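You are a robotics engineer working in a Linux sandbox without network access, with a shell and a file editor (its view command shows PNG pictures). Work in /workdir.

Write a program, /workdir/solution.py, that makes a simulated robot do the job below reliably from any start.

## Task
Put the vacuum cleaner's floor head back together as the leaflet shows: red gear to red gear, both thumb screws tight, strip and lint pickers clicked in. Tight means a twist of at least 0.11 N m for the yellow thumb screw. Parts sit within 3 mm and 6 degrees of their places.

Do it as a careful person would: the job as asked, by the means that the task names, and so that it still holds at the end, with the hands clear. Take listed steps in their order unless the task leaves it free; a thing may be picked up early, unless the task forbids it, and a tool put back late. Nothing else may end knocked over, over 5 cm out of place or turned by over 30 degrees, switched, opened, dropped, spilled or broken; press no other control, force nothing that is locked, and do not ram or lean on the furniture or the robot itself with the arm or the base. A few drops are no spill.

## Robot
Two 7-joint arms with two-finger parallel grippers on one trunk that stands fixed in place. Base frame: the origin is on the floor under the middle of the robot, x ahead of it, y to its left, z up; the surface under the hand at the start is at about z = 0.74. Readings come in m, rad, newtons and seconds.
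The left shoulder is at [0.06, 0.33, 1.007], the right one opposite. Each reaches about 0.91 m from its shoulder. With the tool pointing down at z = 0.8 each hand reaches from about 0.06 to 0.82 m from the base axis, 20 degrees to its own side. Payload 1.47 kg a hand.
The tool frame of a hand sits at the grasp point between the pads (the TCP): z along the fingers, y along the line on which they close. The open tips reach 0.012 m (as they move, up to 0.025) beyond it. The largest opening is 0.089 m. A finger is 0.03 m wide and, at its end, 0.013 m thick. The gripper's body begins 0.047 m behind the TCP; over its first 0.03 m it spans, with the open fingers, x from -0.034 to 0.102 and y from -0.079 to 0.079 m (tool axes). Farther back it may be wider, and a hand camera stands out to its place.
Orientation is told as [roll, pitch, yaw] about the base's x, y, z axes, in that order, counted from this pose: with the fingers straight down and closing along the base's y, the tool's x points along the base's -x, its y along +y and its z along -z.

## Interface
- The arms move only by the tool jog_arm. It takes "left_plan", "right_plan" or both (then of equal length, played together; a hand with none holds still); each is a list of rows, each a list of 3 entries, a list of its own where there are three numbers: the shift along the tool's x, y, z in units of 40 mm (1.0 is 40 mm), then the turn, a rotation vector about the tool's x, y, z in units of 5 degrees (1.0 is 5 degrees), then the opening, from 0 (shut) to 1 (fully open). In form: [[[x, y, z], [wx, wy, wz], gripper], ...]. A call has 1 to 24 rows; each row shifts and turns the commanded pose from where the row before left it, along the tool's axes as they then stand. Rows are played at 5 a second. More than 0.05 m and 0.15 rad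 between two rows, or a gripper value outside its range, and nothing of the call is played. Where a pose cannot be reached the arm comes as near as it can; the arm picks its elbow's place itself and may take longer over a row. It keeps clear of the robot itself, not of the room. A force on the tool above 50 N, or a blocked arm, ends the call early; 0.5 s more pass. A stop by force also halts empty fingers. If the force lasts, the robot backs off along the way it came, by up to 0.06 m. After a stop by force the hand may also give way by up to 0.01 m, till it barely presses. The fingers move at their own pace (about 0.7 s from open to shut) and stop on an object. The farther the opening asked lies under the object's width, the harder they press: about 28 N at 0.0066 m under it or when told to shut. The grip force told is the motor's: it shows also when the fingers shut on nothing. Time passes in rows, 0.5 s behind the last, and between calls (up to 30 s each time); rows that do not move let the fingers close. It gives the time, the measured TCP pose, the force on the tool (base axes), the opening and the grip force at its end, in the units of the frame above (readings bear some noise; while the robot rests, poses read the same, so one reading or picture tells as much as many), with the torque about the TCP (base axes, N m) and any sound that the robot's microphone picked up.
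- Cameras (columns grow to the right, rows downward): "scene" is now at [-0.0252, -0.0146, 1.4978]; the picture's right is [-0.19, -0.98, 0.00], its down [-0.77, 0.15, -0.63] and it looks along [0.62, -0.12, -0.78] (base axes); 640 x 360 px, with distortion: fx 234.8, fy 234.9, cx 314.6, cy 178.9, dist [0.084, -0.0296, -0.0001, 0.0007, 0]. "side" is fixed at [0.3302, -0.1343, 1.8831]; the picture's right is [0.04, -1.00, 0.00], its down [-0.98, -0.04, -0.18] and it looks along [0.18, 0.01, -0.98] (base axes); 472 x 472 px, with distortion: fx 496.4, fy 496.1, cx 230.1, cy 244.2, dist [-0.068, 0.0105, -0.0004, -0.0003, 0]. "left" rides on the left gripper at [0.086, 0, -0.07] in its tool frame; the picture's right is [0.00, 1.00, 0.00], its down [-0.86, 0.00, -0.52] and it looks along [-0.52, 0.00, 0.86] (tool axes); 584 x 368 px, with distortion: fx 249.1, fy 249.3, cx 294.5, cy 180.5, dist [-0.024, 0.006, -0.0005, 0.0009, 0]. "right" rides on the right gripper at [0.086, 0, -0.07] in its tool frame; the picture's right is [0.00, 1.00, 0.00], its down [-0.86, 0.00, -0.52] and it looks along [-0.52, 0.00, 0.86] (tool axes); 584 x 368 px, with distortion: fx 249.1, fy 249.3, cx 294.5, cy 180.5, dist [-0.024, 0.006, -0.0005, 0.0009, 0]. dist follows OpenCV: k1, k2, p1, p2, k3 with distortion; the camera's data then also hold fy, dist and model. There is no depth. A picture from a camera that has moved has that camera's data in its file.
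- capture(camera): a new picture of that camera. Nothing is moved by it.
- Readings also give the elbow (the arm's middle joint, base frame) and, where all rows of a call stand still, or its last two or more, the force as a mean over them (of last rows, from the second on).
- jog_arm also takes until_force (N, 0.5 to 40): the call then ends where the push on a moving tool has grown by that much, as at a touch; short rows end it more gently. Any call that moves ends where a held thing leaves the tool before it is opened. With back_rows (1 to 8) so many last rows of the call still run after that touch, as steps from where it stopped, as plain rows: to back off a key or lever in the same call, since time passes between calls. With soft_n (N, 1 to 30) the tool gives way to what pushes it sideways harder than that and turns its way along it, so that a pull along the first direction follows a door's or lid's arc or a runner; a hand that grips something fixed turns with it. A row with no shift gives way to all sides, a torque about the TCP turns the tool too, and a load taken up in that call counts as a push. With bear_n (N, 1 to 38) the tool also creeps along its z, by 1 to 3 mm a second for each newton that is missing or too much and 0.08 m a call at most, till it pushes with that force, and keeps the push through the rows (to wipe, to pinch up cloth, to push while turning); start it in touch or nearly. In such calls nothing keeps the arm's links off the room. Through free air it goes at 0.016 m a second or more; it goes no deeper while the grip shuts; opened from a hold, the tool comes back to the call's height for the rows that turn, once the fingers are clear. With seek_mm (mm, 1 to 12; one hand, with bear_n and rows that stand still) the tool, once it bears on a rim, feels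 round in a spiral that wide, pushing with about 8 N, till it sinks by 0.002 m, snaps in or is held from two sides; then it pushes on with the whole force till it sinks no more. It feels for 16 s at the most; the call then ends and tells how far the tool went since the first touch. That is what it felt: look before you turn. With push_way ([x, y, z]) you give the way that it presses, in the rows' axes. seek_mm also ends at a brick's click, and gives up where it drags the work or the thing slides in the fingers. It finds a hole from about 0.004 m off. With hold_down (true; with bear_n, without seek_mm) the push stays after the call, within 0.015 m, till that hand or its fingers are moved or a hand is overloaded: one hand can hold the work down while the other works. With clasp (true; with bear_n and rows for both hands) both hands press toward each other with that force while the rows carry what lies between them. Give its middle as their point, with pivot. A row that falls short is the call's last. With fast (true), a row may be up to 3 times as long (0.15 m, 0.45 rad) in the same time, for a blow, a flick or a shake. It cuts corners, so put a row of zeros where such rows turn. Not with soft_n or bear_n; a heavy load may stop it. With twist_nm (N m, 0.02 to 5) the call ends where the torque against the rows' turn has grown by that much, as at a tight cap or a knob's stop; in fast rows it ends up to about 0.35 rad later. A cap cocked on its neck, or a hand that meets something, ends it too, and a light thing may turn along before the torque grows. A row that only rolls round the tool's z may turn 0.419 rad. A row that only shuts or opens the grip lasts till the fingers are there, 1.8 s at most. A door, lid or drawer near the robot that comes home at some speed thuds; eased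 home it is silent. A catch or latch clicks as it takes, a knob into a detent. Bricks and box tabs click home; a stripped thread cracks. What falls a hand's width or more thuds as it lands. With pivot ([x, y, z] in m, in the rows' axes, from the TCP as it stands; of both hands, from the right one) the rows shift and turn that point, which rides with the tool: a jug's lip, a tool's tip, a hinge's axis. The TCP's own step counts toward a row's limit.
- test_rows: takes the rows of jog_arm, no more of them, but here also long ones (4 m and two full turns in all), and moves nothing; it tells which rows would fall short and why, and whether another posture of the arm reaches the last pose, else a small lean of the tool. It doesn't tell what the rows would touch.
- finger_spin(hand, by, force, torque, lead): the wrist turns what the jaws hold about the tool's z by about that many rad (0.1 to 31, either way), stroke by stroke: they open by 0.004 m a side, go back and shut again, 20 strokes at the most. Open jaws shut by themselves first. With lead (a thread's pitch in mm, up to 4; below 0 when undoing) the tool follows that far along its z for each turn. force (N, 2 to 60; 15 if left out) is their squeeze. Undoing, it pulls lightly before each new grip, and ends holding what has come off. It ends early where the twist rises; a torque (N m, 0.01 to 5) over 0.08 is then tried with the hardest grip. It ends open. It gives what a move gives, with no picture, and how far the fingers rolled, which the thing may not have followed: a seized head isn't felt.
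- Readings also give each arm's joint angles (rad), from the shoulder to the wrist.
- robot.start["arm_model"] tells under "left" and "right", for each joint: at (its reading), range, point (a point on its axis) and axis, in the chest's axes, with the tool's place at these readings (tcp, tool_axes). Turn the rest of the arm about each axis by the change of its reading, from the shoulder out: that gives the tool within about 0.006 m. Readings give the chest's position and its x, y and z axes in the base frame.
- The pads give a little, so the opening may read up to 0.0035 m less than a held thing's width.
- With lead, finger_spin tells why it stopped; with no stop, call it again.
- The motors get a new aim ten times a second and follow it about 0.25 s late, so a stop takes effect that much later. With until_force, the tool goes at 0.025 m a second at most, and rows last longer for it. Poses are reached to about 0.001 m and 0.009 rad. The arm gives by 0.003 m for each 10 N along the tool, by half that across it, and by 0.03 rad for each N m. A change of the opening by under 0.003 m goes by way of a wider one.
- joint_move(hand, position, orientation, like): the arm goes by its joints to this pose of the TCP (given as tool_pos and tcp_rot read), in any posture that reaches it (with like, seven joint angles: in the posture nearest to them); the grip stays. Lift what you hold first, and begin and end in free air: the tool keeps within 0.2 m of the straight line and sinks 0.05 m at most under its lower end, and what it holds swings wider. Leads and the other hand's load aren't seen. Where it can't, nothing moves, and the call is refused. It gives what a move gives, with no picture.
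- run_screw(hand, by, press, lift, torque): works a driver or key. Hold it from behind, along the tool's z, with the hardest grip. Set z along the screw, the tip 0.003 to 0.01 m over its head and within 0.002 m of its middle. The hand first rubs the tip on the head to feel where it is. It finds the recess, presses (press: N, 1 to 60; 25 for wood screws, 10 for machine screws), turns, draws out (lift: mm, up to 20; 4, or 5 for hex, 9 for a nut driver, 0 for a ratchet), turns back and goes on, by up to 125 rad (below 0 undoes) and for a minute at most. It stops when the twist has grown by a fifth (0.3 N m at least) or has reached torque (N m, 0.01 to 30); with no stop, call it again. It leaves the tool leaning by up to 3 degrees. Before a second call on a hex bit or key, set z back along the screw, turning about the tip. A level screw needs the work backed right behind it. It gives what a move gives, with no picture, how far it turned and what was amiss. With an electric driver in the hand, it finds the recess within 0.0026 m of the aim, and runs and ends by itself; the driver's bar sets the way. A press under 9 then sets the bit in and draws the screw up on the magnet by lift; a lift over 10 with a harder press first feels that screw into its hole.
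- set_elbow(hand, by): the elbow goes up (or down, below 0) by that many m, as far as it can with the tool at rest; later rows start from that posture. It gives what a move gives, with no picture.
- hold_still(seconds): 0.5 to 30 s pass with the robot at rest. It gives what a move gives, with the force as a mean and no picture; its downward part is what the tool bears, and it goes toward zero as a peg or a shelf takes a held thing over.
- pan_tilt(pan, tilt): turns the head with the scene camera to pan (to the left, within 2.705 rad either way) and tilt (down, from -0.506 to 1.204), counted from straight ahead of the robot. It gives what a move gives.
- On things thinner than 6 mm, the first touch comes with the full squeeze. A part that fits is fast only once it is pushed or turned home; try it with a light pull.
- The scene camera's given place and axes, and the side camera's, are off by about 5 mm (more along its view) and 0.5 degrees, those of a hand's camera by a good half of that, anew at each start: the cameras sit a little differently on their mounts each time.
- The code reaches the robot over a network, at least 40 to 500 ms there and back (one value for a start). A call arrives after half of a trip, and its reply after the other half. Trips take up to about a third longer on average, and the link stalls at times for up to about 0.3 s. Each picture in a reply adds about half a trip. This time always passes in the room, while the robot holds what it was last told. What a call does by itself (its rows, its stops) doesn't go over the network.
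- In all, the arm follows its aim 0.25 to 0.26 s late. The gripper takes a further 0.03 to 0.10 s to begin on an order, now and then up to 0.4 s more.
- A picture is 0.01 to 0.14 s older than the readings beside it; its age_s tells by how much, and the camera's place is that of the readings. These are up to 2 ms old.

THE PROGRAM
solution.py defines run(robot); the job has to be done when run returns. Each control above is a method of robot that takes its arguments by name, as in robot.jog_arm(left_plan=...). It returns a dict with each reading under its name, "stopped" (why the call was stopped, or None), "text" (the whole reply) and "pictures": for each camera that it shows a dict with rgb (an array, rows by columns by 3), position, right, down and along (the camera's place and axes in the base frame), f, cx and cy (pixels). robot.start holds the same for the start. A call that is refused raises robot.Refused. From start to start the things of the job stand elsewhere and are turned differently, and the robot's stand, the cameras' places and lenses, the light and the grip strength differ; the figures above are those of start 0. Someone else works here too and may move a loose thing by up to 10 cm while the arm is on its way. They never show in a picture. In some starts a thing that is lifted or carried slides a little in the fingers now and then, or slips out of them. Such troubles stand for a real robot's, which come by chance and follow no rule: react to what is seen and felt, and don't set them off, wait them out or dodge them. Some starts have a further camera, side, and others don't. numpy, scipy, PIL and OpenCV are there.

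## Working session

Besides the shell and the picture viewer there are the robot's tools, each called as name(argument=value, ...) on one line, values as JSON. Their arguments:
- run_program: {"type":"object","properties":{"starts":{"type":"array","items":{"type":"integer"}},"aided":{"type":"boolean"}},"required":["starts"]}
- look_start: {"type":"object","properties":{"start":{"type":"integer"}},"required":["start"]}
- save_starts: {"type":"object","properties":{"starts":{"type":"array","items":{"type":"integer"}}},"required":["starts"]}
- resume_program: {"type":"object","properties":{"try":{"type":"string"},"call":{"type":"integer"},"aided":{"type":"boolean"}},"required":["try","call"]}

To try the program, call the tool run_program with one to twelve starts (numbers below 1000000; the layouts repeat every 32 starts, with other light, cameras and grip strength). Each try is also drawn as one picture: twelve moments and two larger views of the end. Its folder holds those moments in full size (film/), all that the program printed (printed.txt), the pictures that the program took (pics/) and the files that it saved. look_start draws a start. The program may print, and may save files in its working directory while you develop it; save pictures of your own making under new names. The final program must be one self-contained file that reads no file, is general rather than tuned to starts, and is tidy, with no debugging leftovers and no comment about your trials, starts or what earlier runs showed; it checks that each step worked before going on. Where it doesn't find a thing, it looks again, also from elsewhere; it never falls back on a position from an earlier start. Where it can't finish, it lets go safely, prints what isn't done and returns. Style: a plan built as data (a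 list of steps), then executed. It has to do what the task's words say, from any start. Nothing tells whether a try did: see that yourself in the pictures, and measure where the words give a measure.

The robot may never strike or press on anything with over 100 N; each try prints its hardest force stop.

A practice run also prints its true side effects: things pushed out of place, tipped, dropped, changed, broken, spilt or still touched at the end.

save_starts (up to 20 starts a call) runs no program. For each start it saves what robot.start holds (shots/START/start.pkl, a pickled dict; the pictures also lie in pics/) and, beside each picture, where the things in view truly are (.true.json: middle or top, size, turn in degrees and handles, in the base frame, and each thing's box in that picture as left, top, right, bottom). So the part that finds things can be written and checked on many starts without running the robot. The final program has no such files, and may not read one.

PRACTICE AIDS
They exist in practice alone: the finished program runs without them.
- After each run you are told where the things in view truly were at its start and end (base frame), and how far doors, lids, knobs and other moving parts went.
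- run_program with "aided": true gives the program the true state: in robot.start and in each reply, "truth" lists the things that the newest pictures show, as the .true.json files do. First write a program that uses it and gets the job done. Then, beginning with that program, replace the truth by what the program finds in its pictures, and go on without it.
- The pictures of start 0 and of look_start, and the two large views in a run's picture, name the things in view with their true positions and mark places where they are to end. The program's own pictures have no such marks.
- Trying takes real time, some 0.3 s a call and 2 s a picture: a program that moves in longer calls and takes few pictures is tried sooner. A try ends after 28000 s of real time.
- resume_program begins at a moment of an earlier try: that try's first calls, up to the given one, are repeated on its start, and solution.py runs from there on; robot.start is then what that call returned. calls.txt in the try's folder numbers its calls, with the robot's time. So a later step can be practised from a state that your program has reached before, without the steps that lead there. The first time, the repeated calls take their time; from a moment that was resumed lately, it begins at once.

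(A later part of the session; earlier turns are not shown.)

```bash
cd /workdir; cat src/g_plan.py; sed -n 215,416p src/i_work.py
```

```text
# ------------------------------------------------------------------ choosing hand and grasp

Grasp = namedtuple('Grasp', 'tool width cost rock')   # tool: its pose in the part's frame
Hold = namedtuple('Hold', 'tool gap cost')            # gap: the opening to come with, or the height to let go at
Move = namedtuple('Move', 'cost arm thing grasp hold place')
LEANS = (0, 10, -10, 20, -20, 30, -30, 40)
MOST_LEAN = 50.5
FALLEN = 15.0   # degrees from upright
ROOM = ((0, 14, 4), (0.3, 14, 1.2), (1, 8, 1.2), (2.5, 6, 0.6))   # cost, spare opening, margin round the hand


def grasps(anchor, width, inset, yaws=(0, 180), leans=LEANS, slides=(0,), cost=0.0):
    """Grasps whose pads cover the anchor, inset mm from their tips, slid and leant along the pads."""
    return [Grasp(shift(*anchor) @ turn(z=yaw) @ turn(y=lean) @ shift(slide, 0, tip_reach(width) - inset) @ TOOL_DOWN,
                  width, cost + abs(lean) / 10 + abs(slide) / 8, np.eye(4))
            for yaw in yaws for lean in leans for slide in slides]


def off_centre(distance, y, z, width, inset, cost=0.0):
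    """Grasps of a long part from which the camera sees its nearer end."""
    return [grasp for side, yaw in ((-1, 0), (1, 180))
            for grasp in grasps((side * distance, y, z), width, inset, [yaw], LEANS[:5], cost=cost)]


def rocked(some, change, cost):
    """The grasps made by a hand that is off to either side by this change; its pads bring the part to themselves."""
    return [grasp._replace(cost=grasp.cost + cost, rock=rock) for grasp in some for rock in (change, inverse(change))]


def all_round(heights, width, axis, insets, cost=4.0):
    """Grasps from every side that close along one of a part's axes."""
    onto = {'x': turn(z=90), 'y': np.eye(4), 'z': turn(x=90)}[axis]
    return [grasp._replace(tool=shift(z=height) @ onto @ grasp.tool,
                           cost=cost + (insets[0] - inset) / 2 + abs(slide) / 5)
            for height, inset, slide in itertools.product(heights, insets, (0, 5, -5, 10, -10))
            for grasp in grasps((0, 0, 0), width, inset, [0], range(-170, 181, 10), [slide])]


def clear_of(kind, some):
    """Those of the grasps whose shut fingers touch the part only where they hold it."""
    return [grasp for grasp in some
            if not touches(hand_shape(round(grasp.width + 3)), grasp.tool, [(kind.shape, UPRIGHT)], 0.8)]


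SLIDES = (0, 3, -3, 7, -7)
GRASPS = {
    BLOCK.name: (grasps((0, 0, 25), 23.7, 4.3, slides=SLIDES) + grasps((0, 0, 26.5), 23.7, 3, slides=SLIDES, cost=1)
                 + grasps((0, 0, 24), 13.8, 5, (90, 270), slides=SLIDES, cost=2)),
    ROLLER.name: (off_centre(42, 0, 0, 29.5, 5) + off_centre(15, 0, 0, 29.5, 5, 2)
                  + off_centre(42, 0, 0, 29.5, 2.5, 2) + off_centre(86, 0, 0, 29.5, 2.5, 6)
                  + rocked(off_centre(42, 0, 0, 29.5, 4), shift(y=1.8), 3)),
    WHEEL.name: grasps((0, 0, 9), 14.5, 3, (90,), [0]) + grasps((0, 0, 11), 14.5, 2.5, (90,), [0], cost=2),
    PLATE.name: off_centre(45, CHANNEL, 14.5, 11.5, 3.3) + off_centre(20, CHANNEL, 14.5, 11.5, 3.3, 2),
    SCREW.name: grasps((0, 0, 19.5), 22.4, 3.5, [0], slides=(0, 5, -5)),
    STRIP.name: (off_centre(25, 0, 14.5, 4, 3.7) + off_centre(0, 0, 14.5, 4, 3.7, 2)
                 + rocked(off_centre(25, 0, 14.5, 4, 3.7), turn(x=9), 3)),
    PICKER.name: (grasps((0, 0, 8), 11.8, 3.3, slides=(0, 7, -7)) + grasps((0, 0, 9), 11.8, 1, slides=SLIDES, cost=1.5)
                  + grasps((0, 0, 8), 33.6, 3.3, (90, 270), slides=SLIDES, cost=2))}
GRASPS_IF_FALLEN = {
    BLOCK.name: (all_round((22, 15, 8), 23.7, 'y', (5, 2)) + all_round((22, 15, 8), 13.8, 'x', (5, 2))
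                 + all_round([15], 29.4, 'z', (4, 1), 7.0)),
    WHEEL.name: (all_round([0], 39.8, 'y', (6, 3))
                 + [grasp._replace(tool=turn(y=90) @ grasp.tool)   # by the axle
                    for grasp in grasps((0, 0, 11), 5.8, 2.6, [0], [0], (0, 5, -5, 10, -10), 9.0)]),
    SCREW.name: (all_round([19], 22.4, 'y', (4, 2)) + all_round([15], 22.4, 'y', (4, 2.5), 5.0)
                 + clear_of(SCREW, all_round([4], 5.6, 'y', [3.5], 9.0))),
    PICKER.name: (all_round([6], 33.6, 'x', (3.5, 1.5)) + all_round([6], 11.8, 'y', (3.5, 1.5), 7.0)
                  + all_round([7.2], 13.6, 'z', (3.5, 1.5), 7.0))}
BY_THE_EDGES = [Grasp(shift(-distance, 0, 8.8) @ turn(x=90) @ shift(z=tip_reach(17.6) - inset) @ TOOL_DOWN,
                      17.6, (5 - inset) / 2 + abs(distance - 60) / 20, np.eye(4))
                for distance in (60, 75, 45, 30) for inset in (3.5, 0.3)]   # of a strip that lies flat
FINGER_TIPS = (grasps((0, 0, 0), 0, 0, [0], [0], (0, 7, -7, 12, -12))
               + [tip for side in SIDES for tip in grasps((0, 0, 0), 0, 0, [0], side * np.array((15, 25, 35, 45)),
                                                          (-side * 14, -side * 18), cost=2)])


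def lean_of(tool):
    return np.degrees(np.arccos(np.clip(-tool[2, 2], -1, 1)))


def hand_fits(tool, opening, table, others, margin):
    hand = hand_shape(round(opening))
    return hand.lowest(tool) > table + 1.5 * MM and not touches(hand, tool, others, margin)


def reachable(arm, alikes, where, tool):
    """The like tool poses in a part's frame that the arm reaches, with their costs, cheapest first."""
    found = []
    for alike in alikes:
        goal = where @ alike @ tool
        lean = lean_of(goal)
        if lean <= MOST_LEAN:
            spare = -max(arm.overreach(goal), arm.overreach(raised(goal, 25))) / MM
            wrist = np.linalg.norm((backed(goal, WRIST_BEHIND / MM)[:3, 3] - arm.shoulder)[:2]) / MM
            if spare > 3 and wrist > 180 and not any(agree(goal, bad, 15, 8) for bad in arm.shunned):
                found.append((lean / 10 + max(25 - spare, 0) / 8 + max(340 - wrist, 0) / 40
                              + arm.wrist_spins(goal)[0][0] / 400, alike @ tool))
    return sorted(found, key=lambda pair: pair[0])[:24]


def hold_to_take(thing, width, choices, table, others):
    """The best Hold among the choices that takes the thing, or None."""
    best = None
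    for cost, tool in choices:
        goal = thing.pose @ tool
        for extra, spare, margin in ROOM:
            if ((best is None or cost + extra < best.cost) and hand_fits(goal, width + spare, table, others, margin)
                    and hand_fits(goal, width + 1, table, others, 0)
                    and not touches(hand_shape(round(width + spare)), goal, [thing.body], 0)):
                best = Hold(tool, width + spare, cost + extra)
    return best


def hold_to_place(place, width, choices, let_go, table, others, margin=1.0):
    """The best Hold among the choices that brings a part to within let_go mm of a place, or None."""
    best = None
    for cost, tool in choices:
        for stop in np.linspace(0, let_go, 3 if let_go else 1):
            if (best is None or cost + stop / 8 < best.cost) and hand_fits(
                    raised(place @ tool, stop), width + 2, table, others, margin):
                best = Hold(tool, stop, cost + stop / 8)
    return best


def best_move(arms, thing, places, let_go, table, others):
    """The cheapest Move that brings the thing in one go to one of the places (costs and Things), or None."""
    kind, best = thing.kind, Move(np.inf, *[None] * 5)
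    further = GRASPS_IF_FALLEN.get(kind.name, []) if tilt_of(kind, thing.pose) > FALLEN else []
    for grasp, arm in itertools.product(sorted(GRASPS[kind.name] + further, key=lambda g: g.cost), arms):
        if best.cost < grasp.cost:
            break
        starts = reachable(arm, kind.alike, thing.pose, grasp.rock @ grasp.tool)
        taking = functools.lru_cache(lambda: hold_to_take(thing, grasp.width, starts, table, others))
        for extra, place in places if starts else ():
            ends = reachable(arm, kind.alike, place.pose, grasp.tool)
            if not ends or best.cost < extra + grasp.cost + starts[0][0] + ends[0][0]:
                continue
            if not taking():
                break
            putting = hold_to_place(place.pose, grasp.width, ends, let_go, table, others)
            if putting and extra + grasp.cost + taking().cost + putting.cost < best.cost:
                best = Move(extra + grasp.cost + taking().cost + putting.cost, arm, thing, grasp, taking(), place)
    return best if best.arm else None


def best_finger(arms, point, travel, table, others):
    """The hand and tool pose whose shut tips rest on a point (a level pose) and can travel on from there, or None."""
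    options = [(tip.cost + cost + gap(arm.aim, point)[0] / 300, arm, point @ tool)
               for tip in FINGER_TIPS for arm in arms for cost, tool in reachable(arm, ANY_YAW, point, tip.tool)]
    for _, arm, goal in sorted(options, key=lambda option: option[0]):
        if all(hand_fits(moved(goal, share * travel), 0, table, others, 1.5) for share in (0, 0.5, 1)):
            return arm, goal
    return None
    part.sounds += arm.heard
    return arm, height


def feel_seat(bench, part, seat, seating):
    """Presses a part home. It counts as built in if it is then level with its seat, and clicked in if it must be."""
    part.pose, heights, arm = bench.housing.pose @ seat, [0.0], None
    for force in (PUSH, 1.8 * PUSH) if seating.tops else ():
        points = apply(part.pose, np.array(seating.tops) * MM)
        arms, heights = zip(*(press(bench, part, point, force) for point in points))
        arm = arms[-1]
        if min(heights) < -2.5 or (max(heights) < PROUD and snapped(part.sounds) == seating.click):
            break
    note('FELT', part.kind.name, _f(heights), repr(part.sounds))  #dev
    seated = max(heights) < PROUD and snapped(part.sounds) == seating.click
    if seated:
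        felt = Thing(part.kind, part.pose, bench.housing)
    else:
        felt = Thing(part.kind, raised(part.pose, np.mean(heights)))
    felt.felt = True
    bench.things[bench.things.index(part)] = felt
    if min(heights) < -2.5 or max(heights) - min(heights) > 5:
        bench.forget(felt)
    if arm:
        bench.check_housing(arm)


# ------------------------------------------------------------------ parts that cannot go straight to their seats

DIRECT = 9.0   # a move that costs more than this goes by way of a stopover, if there is one


def table_places(bench, kind, near, rests, yaws, others, room):
    """Things in these rests on free spots of the table, with room (mm) round them; the nearest to a point first."""
    places = (spot @ turn(z=yaw) @ resting(kind, rest)
              for spot in bench.free_spots(near) for yaw in yaws for rest in rests)
    return (Thing(kind, where) for where in places
            if bench.on_table(kind.shape, where) and not touches(kind.shape, where, others, room))


def resting_places(bench, kind, near, yaw, others):
    """Costs and Things for where a part can be left upright: in the free nests made for it, and on the table."""
    base_kind, nests = NESTS.get(kind.name, (None, []))
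    nested = [Thing(kind, base.pose @ nest, base) for base in bench.all(base_kind) for nest in nests]
    nested = [place for place in nested if not touches(kind.shape, raised(place.pose, 2), others, -1.5)
              and all(np.linalg.norm(place.centre - other.centre) > 15 * MM for other in bench.all(kind))]
    loose = table_places(bench, kind, near, [UPRIGHT], yaw + np.arange(0, 180, 45), others, 25)
    shaky = 5.0 if kind in (WHEEL, STRIP, ROLLER) else 0.0
    return [(0.0, place) for place in nested] + [(shaky, place) for place in itertools.islice(loose, 0, 60, 3)]


def stopover(bench, part, target, let_go):
    """The best Move of a part to an upright rest from where it gets to the target, or None."""
    others = bench.bodies(part)
    places = resting_places(bench, part.kind, (part.centre + target.centre) / 2, yaw_of(target.pose), others)
    onward = ((cost, place, best_move(bench.arms, place, [(0, target)], let_go, bench.table, others))
              for cost, place in places)
    useful = itertools.islice(((cost + 2 * move.cost, place) for cost, place, move in onward if move), 5)
    return best_move(bench.arms, part, list(useful), 0, bench.table, others)


def tumble(bench, part):
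    """The Move that brings a fallen part to a free spot, as nearly upright as a hand can turn it; or None."""
    kind, others = part.kind, bench.bodies(part)
    tilt = int(tilt_of(kind, part.pose))
    for left in range(max(tilt - 95, 0) // 10 * 10, tilt + 5, 10) if tilt > FALLEN else ():
        places = table_places(bench, kind, part.centre, [turn(x=left), turn(y=left)], range(0, 360, 90), others, 55)
        nearest = [(0, place) for place in itertools.islice(places, 8)]
        move = best_move(bench.arms, part, nearest, 8, bench.table, others)
        if move:
            note('TUMBLE', tilt, left)  #dev
            return move
    return None


def ways_out(bench, part):
    """Level directions in which a part would get into the open, each with its room (mm); the likeliest first."""
    shape, others = part.kind.shape, bench.bodies(part)
    yaws = yaw_of(part.pose) + np.array((90, -90)) if part.kind is ROLLER else range(0, 360, 15)
    ways = np.array([turn(z=yaw)[:3, 0] for yaw in yaws])
    room = np.array([next((far for far in range(4, 44, 4)
                           if touches(shape, moved(raised(part.pose, 2), way * far * MM), others, 0)), 44)
                     for way in ways])
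    open_side = room @ ways + 100 * (bench.housing.centre + (0.08, 0, 0) - part.centre)
    merit = room * (1.2 + ways @ open_side / np.linalg.norm(open_side))
    for centre, travel in bench.dragged:
        if np.linalg.norm(centre - part.centre) < 6 * MM:
            merit[ways @ travel > 0.6 * np.linalg.norm(travel)] *= 0.3
    return [(ways[k], room[k]) for k in np.argsort(-merit)]


def strokes(bench, part):
    """Points of a part for a finger to bear on, each with the shift that draws the part toward the open."""
    points = apply(part.pose, part.kind.shape.edges(apply(inverse(part.pose), part.centre + (10, 7, 0)))[0])
    top = points[points[:, 2] > points[:, 2].max() - 2 * MM]
    for way, room in ways_out(bench, part)[:12]:
        if part.kind is ROLLER:   # it rolls under the finger, which therefore begins beyond its top
            for point in apply(part.pose, patch((0, 60, -60), [0], [0])):
                yield point + (12.7 * UP - 7.4 * way) * MM, 16 * MM * way
        else:
            yield (*top.mean(axis=0)[:2], top[:, 2].max()), min(room - 3, 22) * MM * way


def drag(bench, part):
    """Draws a part that no grasp gets at toward the open, with shut finger tips on its top."""
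    for point, travel in strokes(bench, part):
        finger = best_finger(bench.arms, pose(point) @ turn(z=yaw_of(bench.housing.pose)), travel, bench.table,
                             bench.bodies(part))
        if finger:
            break
    else:
        bench.forget(part)
        raise Trouble(f'no finger gets at the {part.kind.name}')
    arm, goal = finger
    note('DRAG', part.kind.name, arm.side, _f(travel * 1e3), 'lean %.0f' % lean_of(goal))  #dev
    bench.go(arm, raised(goal, 18), 0, goal)
    bench.dragged.append((part.centre, travel))
    bench.forget(part)
    arm.settle(raised(goal, 15), 1.0)
    touched = arm.move(raised(goal, -6), 2, until_force=2)
    st(arm, 'on top', goal)  #dev
    if touched:
        arm.play(arm.line(arm.aim, moved(arm.aim, travel), 1.2), bear_n=3.5, push_way=(-arm.aim[2, :3]).tolist())
    else:
        bench.missed.append(part)
    st(arm, 'dragged', goal)  #dev
    arm.move(raised(arm.pose, 30), 5)


def hand_over(bench, strip):
    """One hand takes the strip, which lies flat, by its edges; the other takes it from there by its faces."""
    moves = []
    for grasp, arm in itertools.product(BY_THE_EDGES, bench.arms):
        choices = reachable(arm, STRIP.alike, strip.pose, grasp.tool)
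        hold = hold_to_take(strip, grasp.width, choices, bench.table, bench.bodies(strip))
        if hold:
            moves.append(Move(grasp.cost + hold.cost, arm, strip, grasp, hold, None))
    if not moves:
        return drag(bench, strip)
    move = min(moves, key=lambda one: one.cost)
    giver, taker = move.arm, next(arm for arm in bench.arms if arm is not move.arm)
    take(bench, move)
    meeting = np.array([bench.housing.pose[0, 3] + 0.06, 0, bench.table + 0.09])
    leaning = pose(meeting) @ turn(x=-45 if giver.side == 'left' else 45)
    offer = min((leaning @ half @ TOOL_DOWN @ backed(np.eye(4), 25) for half in HALF_TURN),
                key=lambda goal: giver.wrist_spins(goal)[0][0])
    bench.go(giver, moved(offer, (meeting - apply(offer @ giver.load.held, STRIP.shape.centre)) * (1, 0, 0)))
    look_at_load(bench, giver)
    offered = Thing(STRIP, giver.pose @ giver.load.held)
    beside = 88 - np.linalg.norm(apply(giver.load.held, STRIP.shape.centre)[0]) / MM
    grasp = off_centre(beside, 0, 14.5, 4, 3.7)[0]
    goal = max((offered.pose @ alike @ grasp.tool for alike in STRIP.alike),
               key=lambda T: gap(T, giver.pose)[0] - 100 * T[2, 2])
    bench.travel(taker, backed(goal, 100), 26, goal)
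    if taker.move(backed(goal, 30), 10, until_force=TOUCH + 2):
        raise Trouble('the hands do not meet as planned')
    taker.settle(backed(goal, 25), 0.7)
    taker.move(goal, 4, until_force=TOUCH + 1)
    taker.settle(goal, 0.5)
    passed = abs(taker.grip(0) - grasp.width) < 2
    st(taker, 'taken over', goal)  #dev
    leaver = giver if passed else taker
    leaver.grip(30)
    leaver.move(backed(leaver.aim, 100), 10)
    if not passed:
        raise Trouble('the strip did not pass to the other hand')
    giver.load = None
    take_over(taker, offered, grasp, goal)
    return taker


def put_away(bench, arm):
    """Frees a hand after trouble: its load is set down on a free spot, or else where it came from."""
    arm.resync()
    if has_load(bench, arm):
        load, others = arm.load, bench.bodies()
        now = arm.pose @ load.held
        places = sorted(resting_places(bench, load.kind, now[:3, 3], yaw_of(now), others), key=lambda pair: pair[0])
        for place in [place for _, place in places] + [load.origin]:
            choices = reachable(arm, load.kind.alike, place.pose, inverse(load.held))
            if hold_to_place(place.pose, load.width, choices, 0, bench.table, others):
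                return set_down(bench, arm, place, 0)
        raise Trouble(f'there is no place for the {load.kind.name}')


def let_down(bench, arm):
    """The last resort to free a hand: over a free spot it sinks, as it is, till it touches, and opens."""
    arm.resync()
    if has_load(bench, arm):
        kind, now = arm.load.kind, arm.pose @ arm.load.held
        centre = apply(now, kind.shape.centre)
        places = table_places(bench, kind, centre, [UPRIGHT], [yaw_of(now)], bench.bodies(), 30)
        goals = [moved(arm.aim, (place.centre - centre) * (1, 1, 0)) for place in itertools.islice(places, 0, 30, 5)]
        any(attempt(bench.go, arm, goal) for goal in goals)
        if not arm.move(moved(arm.aim, UP * (bench.table - arm.aim[2, 3])), 4, until_force=TOUCH):
            raise Trouble(f'there is nothing below to bear the {kind.name}')
        bench.last_seen[kind.name] = apply(arm.pose @ arm.load.held, kind.shape.centre)
        release(bench, arm)


# ------------------------------------------------------------------ the steps
```

View /workdir/view/a.png

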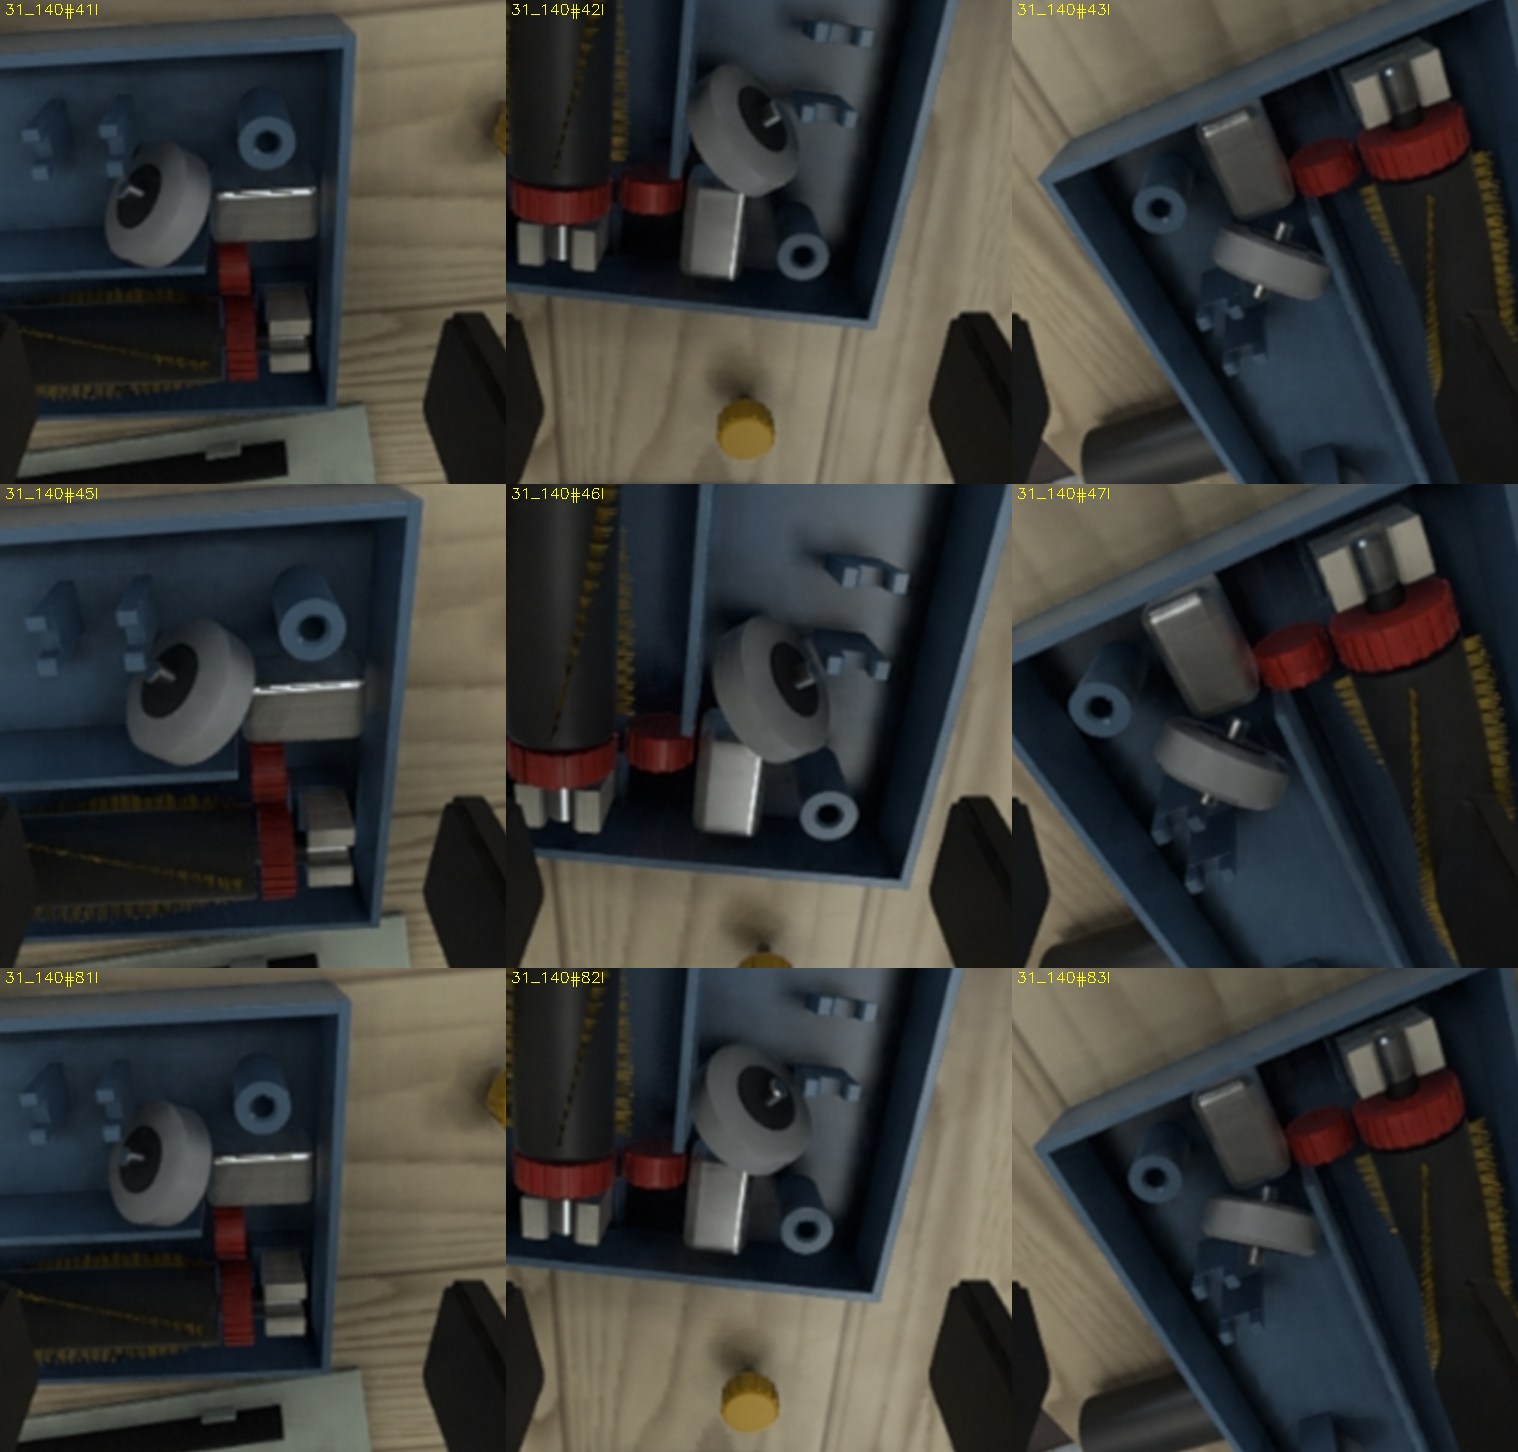

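```bash
cd /workdir; sed -n 448,545p src/i_work.py; sed -n 1,62p src/c_parts.py
```

```text
    return part, target, moves[part, target]


def advance(bench, parts, seats, seating):
    """Brings one of the loose parts into one of the free seats, or at least to where that is easier."""
    targets = {Thing(seating.kind, bench.housing.pose @ seat): seat for seat in seats}
    part, target, move = next_move(bench, parts, list(targets), seating.let_go)
    detour = stopover(bench, part, target, seating.let_go) if move is None or move.cost > DIRECT else None
    if detour:
        take(bench, detour)
        set_down(bench, detour.arm, detour.place, 0)
    elif move:
        take(bench, move)
        insert(bench, move.arm, targets[target], seating)
    elif part.kind is STRIP and tilt_of(STRIP, part.pose) > 45:
        taker = hand_over(bench, part)
        if taker:
            insert(bench, taker, targets[target], seating)
    else:
        detour = tumble(bench, part)
        if detour:
            take(bench, detour)
            set_down(bench, detour.arm, detour.place, 8)
        else:
            drag(bench, part)


def sits_in(part, seat):
    """Whether a part is in a seat, if perhaps not at its right height."""
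    return any(same_pose(part.kind, raised(seat, lift), part.pose, 2.5, 8) for lift in (-5, -2, 1, 4))


def build_in(bench, seating):
    """Fills the seats with parts of one kind."""
    kind = seating.kind
    while bench.time < bench.deadline:
        bench.hunt(kind)
        seated = [(part, seat) for part in bench.all(kind) for seat in seating.seats
                  if sits_in(part, bench.housing.pose @ seat)]
        unfelt = [(part, seat) for part, seat in seated if not part.felt]
        loose = [part for part in bench.all(kind) if part.base is not bench.housing]
        if unfelt:
            feel_seat(bench, *unfelt[0], seating)
        elif loose:
            filled = [seat for part, seat in seated if part not in loose]
            advance(bench, loose, [seat for seat in seating.seats if not any(seat is one for one in filled)], seating)
        else:
            return
    raise Stuck(f'the {kind.name} does not get into its seat')


def screw_height(bench, arm, screw):
    """How far (mm) the view from here shows a screw above where it stood in its hole, or None if it isn't there."""
    view = arm.look()
    bench.sight_housing(view, 4)
    where, score = recognise([view], SCREW, screw.pose, (0.4, 0.4, 9, 0.5, 0.5, 0.5), bench.bodies(screw), tint=0.5)
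    note('SCREW', delta(where, screw.pose, 1), '%.2f' % score)  #dev
    return (where[2, 3] - screw.pose[2, 3]) / MM if score > 0.3 else None


def turn_home(bench, screw, torque):
    """Turns a thumb screw that stands in its hole till it is down and has twice taken the twist."""
    over_head = shift(z=17.5 + tip_reach(22.4)) @ TOOL_DOWN
    options = [(cost, arm, tool) for arm in bench.arms for cost, tool in reachable(arm, ANY_YAW, screw.pose, over_head)]
    if not options:
        raise Trouble('no hand reaches a thumb screw')
    _, arm, tool = min(options, key=lambda option: option[0])
    bench.go(arm, raised(screw.pose @ tool, 25), 34, screw.pose @ tool)
    twisted = 0
    for _ in range(12):
        height = screw_height(bench, arm, screw)
        if height is None:
            arm.move(raised(arm.aim, 35), 8)
            bench.forget(screw)
            raise Trouble('a thumb screw is not in its hole')
        down = height < 2.5 - THREAD
        if down and twisted > 1:
            arm.move(raised(arm.aim, 35), 8)
            return
        goal = tool_pose(raised(screw.pose @ over_head, max(height, -THREAD))[:3, 3], yaw_and_lean(arm.aim)[0])
        arm.move(goal, 4, until_force=TOUCH)
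        arm.settle(goal, 0.3)
        way = -0.5 if twisted > 1 else 1.0
        reply = arm.call('finger_spin', hand=arm.side, by=12.6 * way, torque=torque, lead=np.sign(way))
        arm.resync()
        st(arm, 'spun', goal)  #dev
        arm.grip(34)
        twisted = twisted + 1 if way > 0 and 'twist' in (reply['stopped'] or '') else 0
    raise Trouble('a thumb screw does not get tight')


def tighten(bench, seating, torque):
    """Turns the thumb screws home with this twist (N m)."""
    build_in(bench, seating)
    for screw in bench.all(SCREW):
        if screw not in bench.tight:
            turn_home(bench, screw, torque)
            bench.tight.append(screw)


# ------------------------------------------------------------------ the things (mm, own frames)

SIDES = (-1, 1)
SOCKET, FORKS, BOSS, POCKET = (117.0, -36.5), (55.0, 41.45), (111.0, 41.45), (21.4, 41.45)
RIM, FLOOR, DECK, CHANNEL = 34.0, 4.5, 10.0, 2.4


def wheel_forks(x, y, z, seat):
    return [solid for s in SIDES for solid in fork((x + s * 8.7, x + s * 13.6), y, 7.9, 3.65, z, seat)]


def housing_shape():
    solids = [box((-135, 135), (-70.1, 70.1), (0, FLOOR)),
              *tray((-131.75, 131.75), (-66.85, 66.85), (FLOOR, RIM), 3.25),
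              box((-131.75, 89.8), (-2.45, 0.45), (FLOOR, RIM)), rod(0, (-10, 21), 10, (94, 104)),
              box((92, 126), (5, 26), (FLOOR, 28), False), rod(1, (0, 18), 16, (70.1, 130)),
              box((-133, 133), (-74, -70.1), (4, 20), False)]
    for s in SIDES:
        x, y = s * SOCKET[0], SOCKET[1]
        solids += tray((x - 7.4, x + 7.4), (y - 12.4, y + 12.4), (FLOOR, 15.7), 2.95)
        solids += [rod(2, (s * BOSS[0], BOSS[1]), 8.1, (FLOOR, RIM)), ring(2, (s * BOSS[0], BOSS[1]), 3.0, RIM)]
        solids += wheel_forks(s * FORKS[0], FORKS[1], (FLOOR, RIM), 27.2)
    return Shape(solids, 3.0)


def plate_shape():
    z = (7.2, DECK)
    solids = [box((-135, 135), y, z) for y in ((-70.3, -58.4), (-14.6, 19.6), (63.35, 70.3))]
    solids += [box(x, (-58.4, -14.6), z) for x in ((-135, -105.3), (107.3, 135))]
    solids += [box(x, (19.6, 63.35), z) for x in ((-135, -65), (-45.1, 45.1), (65, 135))]
    solids += tray((-100.6, 100.6), (CHANNEL - 2.7, CHANNEL + 2.7), (DECK, 17.7), 3.0)
    for s in SIDES:
        x, y = s * POCKET[0], POCKET[1]
        solids += tray((x - 17.7, x + 17.7), (y - 6.75, y + 6.75), (DECK, 13), 1.4)
        solids += [ring(2, (s * BOSS[0], BOSS[1]), 3.7, DECK), box((s * 135, s * 138.4), (-24, 24), (0, DECK))]
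        solids += [box((s * 86, s * 116), (t * 70.3, t * 73.2), (0, 8.5)) for t in SIDES]
    return Shape(solids, 3.0)


def stand_shape():
    solids = [box((-139.5, 139.5), (-44.5, 44.5), (0, 5))]
    for s in SIDES:
        solids += fork((s * 111, s * 119), 22.2, 9, 4.6, (5, 33), 26)
        solids += [box((s * 62, s * 78), (-29.6 + t * 2.6, -29.6 + t * 5.6), (5, 11.5), False) for t in SIDES]
    return Shape(solids, 3.0)


def holder_shape():
    solids = [box((-69.5, 69.5), (-51.6, 51.6), (0, 4.7))]
    for s in SIDES:
        solids += [rod(2, (s * 35, -33.7), 7.9, (4.7, 21)), ring(2, (s * 35, -33.7), 3.3, 21)]
        solids += wheel_forks(s * 35, 24, (4.7, 31), 25)
    return Shape(solids, 2.5)


def leaflet_shape():
    drawn = [((-201, 201), (10, 186)), ((-201, 0), (10, 98)), ((0, 100), (98, 186)), ((100, 201), (98, 186)),
             ((-201, -100), (98, 186)), ((56, 148), (14, 63)), ((66, 138), (17, 32))]
    return Shape([box((-211, 211), (2.5, 300), (-0.2, 0)), box((-210, 210), (3, 299), (-3, -0.2), False),
                  box((-210, 210), (90, 299), (-170, -3), False),
```

```bash
cd /workdir; cat tools/fake.py; cat tools/mkexp.py; grep -n "ROLLED\|HALF_TURN =" src/c_parts.py | head -4; sed -n 75,200p src/i_work.py; grep -h "admit wheel \[" runs/02[1-8]*/log.txt | grep -v nest | awk '{print $4,$5,$6,$7,$8}' | awk -F'[] []+' '$4>757' | sort -u | head -40
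```

```text
exec(open('/workdir/tools/base.py').read())
exec(compile(open('/workdir/src/z_run.py').read(),'z','exec'))
import time
class Rb: pass
VERB=0
SEATINGS=[BLOCKS_IN,ROLLER_IN,WHEELS_IN,PLATE_ON,SCREWS_IN,STRIP_IN,PICKERS_IN]
def fake_bench(s,things=None):
    rb=Rb(); rb.start=pickle.load(open(f'/workdir/shots/{s%32}/start.pkl','rb')); b=Bench(rb)
    for a in b.arms: a.aim=PARKING[a.side]
    if things is None:
        T=survey_views(s)[1] if s<12 else truth_poses(_lay.things(s))
        if 'leaflet' not in T and s!=16: T['leaflet']=[pose((T['roller'][0][0,3]+(.06 if s!=27 else .015),T['roller'][0][1,3]-.05,.74))@turn(z=-90)]
        KK=dict(housing=HOUSING,leaflet=LEAFLET,plate=PLATE,stand=STAND,holder=HOLDER,roller=ROLLER,strip=STRIP,wheel=WHEEL,screw=SCREW,picker=PICKER,block=BLOCK)
        things=[Thing(KK[n],t@KK[n].rests[0]) for n in T for t in T[n]]
    b.things=things
    y=np.concatenate([apply(w,sh.points)[:,1] for sh,w in b.bodies()]); b.span=y.min()-.03,y.max()+.03
    def free_spots(near):
        grid=level_grid((b.housing.pose[:3,3]+(.1,0,0),(0.11,0.48)),b.table,0.03).reshape(-1,3)
        return [pose(p) for p in grid[np.argsort(np.linalg.norm(grid-near,axis=1))]]
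    b.free_spots=free_spots
    return b
def decide(b,part,seats,sg):
    """what advance would do"""
    targets=[Thing(sg.kind,b.housing.pose@x) for x in seats]
    p,target,move=next_move(b,[part],targets,sg.let_go) if len(targets)==1 else min((next_move(b,[part],[t],sg.let_go) for t in targets),key=lambda r:r[2].cost if r[2] else 99)
    det=stopover(b,part,target,sg.let_go) if move is None or move.cost>DIRECT else None
    if det: return 'stop',det
    if move: return 'go',move
    if part.kind is STRIP and tilt_of(STRIP,part.pose)>45:
        o=b.bodies(part)
        if any(hold_to_take(part,g.width,reachable(a,STRIP.alike,part.pose,g.tool),b.table,o) for g in BY_THE_EDGES for a in b.arms): return 'hand',None
    else:
        det=tumble(b,part)
        if det: return 'tumble',det
    for pt,tr in strokes(b,part):
        f=best_finger(b.arms,pose(pt)@turn(z=yaw_of(b.housing.pose)),tr,b.table,b.bodies(part))
        if f:
            if VERB: print('drag',np.round(np.array(pt)*1e3),np.round(tr*1e3),f[0].side,round(lean_of(f[1])))
            return 'drag',tr
    return 'NONE',None
def solve(b,part,seats,sg,n=7):
    out=[]
    for _ in range(n):
        what,x=decide(b,part,seats,sg); out.append(what+(f'{x.arm.side[0]}{x.cost:.0f}' if isinstance(x,Move) else ''))
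        if what in('go','hand','NONE'): break
        if what=='drag': b.dragged.append((part.centre,x)); part.pose=moved(part.pose,x*(.5 if part.kind is ROLLER else 1))
        else:
            W=x.place.pose; t=tilt_of(part.kind,W)
            if what=='tumble' and t>1:
                W=topple(part.kind,W,b.table); out[-1]+='(%d>%d)'%(t,tilt_of(part.kind,W))
            part.base=None; part.pose=W
    return out

_COM={}
def com(kind):
    if kind.name not in _COM:
        s=kind.shape; g=np.random.default_rng(0).uniform(s.low,s.high,(60000,3)); _COM[kind.name]=g[s.holds(g)].mean(0)
    return _COM[kind.name]
def topple(kind,W,table):
    c=com(kind); P=kind.shape.points-c; R=W[:3,:3]; h=lambda R:-(P@R[2]).min()
    steps=[Rotation.from_rotvec(np.radians(a)*np.array([np.cos(t),np.sin(t),0])).as_matrix() for a in (.5,1.5) for t in np.radians(np.arange(0,360,15))]
    for _ in range(400):
        R2=min((S@R for S in steps),key=h)
        if h(R2)>h(R)-2e-6: break
        R=R2
    V=np.eye(4); V[:3,:3]=R; V[:3,3]=apply(W,c)-R@c
    return tidied(kind,moved(V,UP*(table-kind.shape.lowest(V))),table)
# mkexp.py "88:4,5:5" "77:1:" ...
import sys; sys.path.insert(0,'/workdir/tools'); import lay
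M={}
for a in sys.argv[1:]:
    s,st,dr=a.split(':'); c=[t for t in lay.things(int(s)%32) if 'housing' in t['name']][0]['centre']
    M[(round(c[0]*1e3),round(c[1]*1e3))]=tuple(tuple(int(x) for x in v.split(',') if x) for v in (st,dr))
print(M); open('/workdir/exp/x.py','w').write(open('/workdir/exp/e12.py').read().replace('__MODES__',repr(M)))
67:HALF_TURN = (np.eye(4), turn(z=180))
68:ROLLED = tuple(turn(x=angle) for angle in range(0, 360, 10))
99:              ROLLED, [UPRIGHT])
103:             [('grey', patch([0], (-12, 0, 12), [15]))], [a @ b for a in HALF_TURN for b in ROLLED], [UPRIGHT])
        bench.go(arm, hover @ slant)
    bench.go(arm, hover, None, goal)


def carry(bench, arm, place, let_go, aside=0.0):
    """Carries the load to well over a place, and so far (m) beyond it.

    Returns the part's turn in that place and how far (mm) short of it to stop.
    """
    load = arm.load
    for _ in range(4):
        choices = reachable(arm, load.kind.alike, place, inverse(load.held))
        hold = (hold_to_place(place, load.width, choices, let_go, bench.table, bench.bodies())
                or hold_to_place(raised(place, 1.5), load.width, choices, let_go, bench.table, bench.bodies(), 0))
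        if hold is None:
            break
        goal = place @ hold.tool
        hover = moved(goal, (aside, 0, bench.table + HOVER * MM - load.kind.shape.lowest(place)))
        note('carry', 'lean %.0f stop %.1f' % (lean_of(goal), hold.gap))  #dev
        try:
            bring(bench, arm, hover, goal)
            return hold.tool @ load.held, hold.gap
        except Trouble:
            if not any(bad is goal for bad in arm.shunned):
                raise
    raise Trouble(f'the {load.kind.name} cannot be brought to its place as it is held')


def lower(bench, arm, goal, stop):
    """Lowers the load till it touches, or is stop mm over the goal."""
    arm.settle(level_with(goal, arm.aim), 0.4)
    st(arm, 'hover', goal)  #dev
    arm.heard = ''
    arm.move(raised(goal, stop - 1.5), 2, until_force=TOUCH)
    st(arm, 'touch', goal)  #dev
    if not has_load(bench, arm):
        raise Trouble('the part slipped out of the fingers')


def release(bench, arm):
    """Lets go of the load and draws the hand back."""
    arm.ease()
    roomy = hand_fits(arm.pose, arm.load.width + 9, bench.table, bench.bodies(), 1.0)
    arm.grip(arm.load.width + (9 if roomy else 4.5))
    arm.load = None
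    arm.move(backed(arm.aim, 45), 8)


def set_down(bench, arm, place, let_go):
    """Sets the load down loose as this Thing; unless it stands upright then, it has to be looked for."""
    load = arm.load
    alike, stop = carry(bench, arm, place.pose, let_go)
    view = look_at_load(bench, arm)
    if place.base and not bench.confirm(place.base, view, arm.hiding()):
        raise Trouble(f'the {place.base.kind.name} is not where it was')
    goal = place.pose @ alike @ inverse(load.held)
    arm.settle(level_with(goal, arm.aim), 1.0)
    arm.move(raised(goal, 14 + stop), 6, until_force=TOUCH)
    lower(bench, arm, goal, stop + 1 if stop else -2)
    if place.base and arm.pose[2, 3] - goal[2, 3] > (stop + 2) * MM:
        arm.bear(6, 1.4, seek_mm=3)
    height = (arm.pose[2, 3] - goal[2, 3]) / MM
    release(bench, arm)
    bench.things.append(Thing(place.kind, place.pose, place.base))
    if abs(height) > 4 or tilt_of(place.kind, place.pose) > 1:
        bench.forget(bench.things[-1])


def line_up(bench, arm, seat, seating):
    """Brings the load to just over the mouth of a seat. Returns the tool's goal and how far short to stop."""
    load = arm.load
    covers = load.kind is PLATE   # it would hide the housing from right above
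    for _ in range(4):
        alike, stop = carry(bench, arm, bench.housing.pose @ seat, seating.let_go, 0.08 * covers)
        planned = bench.housing.pose @ seat @ alike @ inverse(load.held)
        for spread in (9, 3):
            view = look_at_load(bench, arm)
            hidden = covers and spread == 3
            if not (hidden or bench.sight_housing(view, spread, arm.hiding()) or bench.vouched):
                raise Trouble('the housing is not where it was')
            goal = bench.housing.pose @ seat @ alike @ inverse(load.held)
            if not agree(goal, planned, 10, 4):
                break
            if spread == 3:
                return goal, stop
            if arm.move(level_with(goal, arm.aim), LADEN[0]) or arm.move(raised(goal, seating.mouth + 5), 8):
                break
    raise Trouble(f'the {load.kind.name} cannot be lined up')


def snapped(sounds):
    """Whether a part that has made these sounds is clicked in now."""
    return sounds.rfind('snap') > sounds.rfind('pop')


def insert(bench, arm, seat, seating):
    """Puts the load into a seat, feeling for the way in where it meets a rim."""
    for reach, leeway in ((2.5, 1.0), (3.5, 1.0), (5.0, np.inf)):
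        goal, stop = line_up(bench, arm, seat, seating)
        lower(bench, arm, goal, stop)

        def is_in(slack):
            return snapped(arm.heard) or arm.pose[2, 3] - goal[2, 3] < (slack + 1.3) * MM

        if not (snapped(arm.heard) if seating.click else is_in(stop)):
            arm.bear(PUSH, 1.4)
            st(arm, 'bear', goal)  #dev
        if not is_in(stop):
            arm.bear(PUSH, 1.4, seek_mm=reach)
            st(arm, 'bear', goal)  #dev
        if not has_load(bench, arm):
            raise Trouble('the part slipped out of the fingers')
        if is_in(max(stop, min(leeway, seating.let_go))):
            release(bench, arm)
            bench.things.append(Thing(seating.kind, bench.housing.pose @ seat, bench.housing))
            bench.things[-1].sounds, bench.vouched = arm.heard, False
            return bench.check_housing(arm)
        arm.move(raised(arm.pose, seating.mouth + 8), 4)
    raise Trouble(f'the {seating.kind.name} does not go in')


def press(bench, part, point, force):
    """Presses on a point of a part's top with shut finger tips, and rubs round if that stands too high.

    Returns the arm and how high (mm) the point stands then.
    """
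[277.9 520.1 759.9][0.0 -0.0 160.2]
[280.1 517.3 759.9][0.0 -0.0 160.4]
[328.5 -481.5 763.9][-1.4 49.0 3.0]
[487.4 -31.2 764.4][-3.8 -31.3 -13.4]
[487.5 -29.5 764.1][-2.5 -32.6 -8.5]
[488.5 -19.6 764.7][37.0 3.8 -164.5]
[490.1 -37.3 763.8][18.3 22.6 -76.5]
[491.7 -37.4 763.7][23.4 -20.2 96.3]
[494.3 -230.2 757.7][25.7 62.8 -39.3]
[512.2 -91.8 757.5][2.6 66.3 -3.9]
[512.3 -91.8 757.6][2.6 66.1 -4.0]
[512.7 -92.8 757.6][2.6 66.2 -4.0]
[512.8 -87.5 758.0][69.6 38.4 -105.9]
[512.8 -92.7 757.6][2.7 66.2 -4.1]
[512.9 -91.5 757.5][2.5 66.3 -3.9]
[512.9 -93.9 757.7][-3.1 66.5 4.8]
[513.9 -89.7 758.0][-8.7 -66.3 -13.2]
[514.0 -89.8 758.2][-8.3 -66.1 -12.8]
[514.0 -91.7 757.9][-21.6 -64.0 -33.0]
[514.3 -93.8 764.8][0.1 0.1 -82.4]
[514.8 -89.8 758.1][-9.1 -66.2 -13.8]
[515.5 -84.9 764.4][-19.8 20.3 86.9]
[515.5 -90.5 757.9][-10.5 -66.2 -15.9]
[515.7 -90.4 758.3][-10.2 -66.0 -15.5]
[518.0 -95.0 764.5][-0.0 -0.0 -89.9]
[523.8 -93.0 764.4][0.2 0.2 -81.7]
[525.2 -86.0 764.3][-17.6 -19.4 -83.0]
[531.1 -51.2 782.1][-124.2 -2.5 -128.0]
[534.0 -92.2 770.2][0.6 0.7 -79.7]
[534.7 -92.5 770.2][0.5 -0.4 99.8]
[541.7 -90.1 774.2][-8.7 18.5 49.7]
[545.9 -114.5 781.7][-102.1 35.3 107.7]
[562.9 19.0 765.0][0.7 0.8 -89.2]
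[591.9 80.7 791.0][1.3 -1.1 96.6]
[592.5 80.8 791.0][0.9 1.0 -83.5]
```

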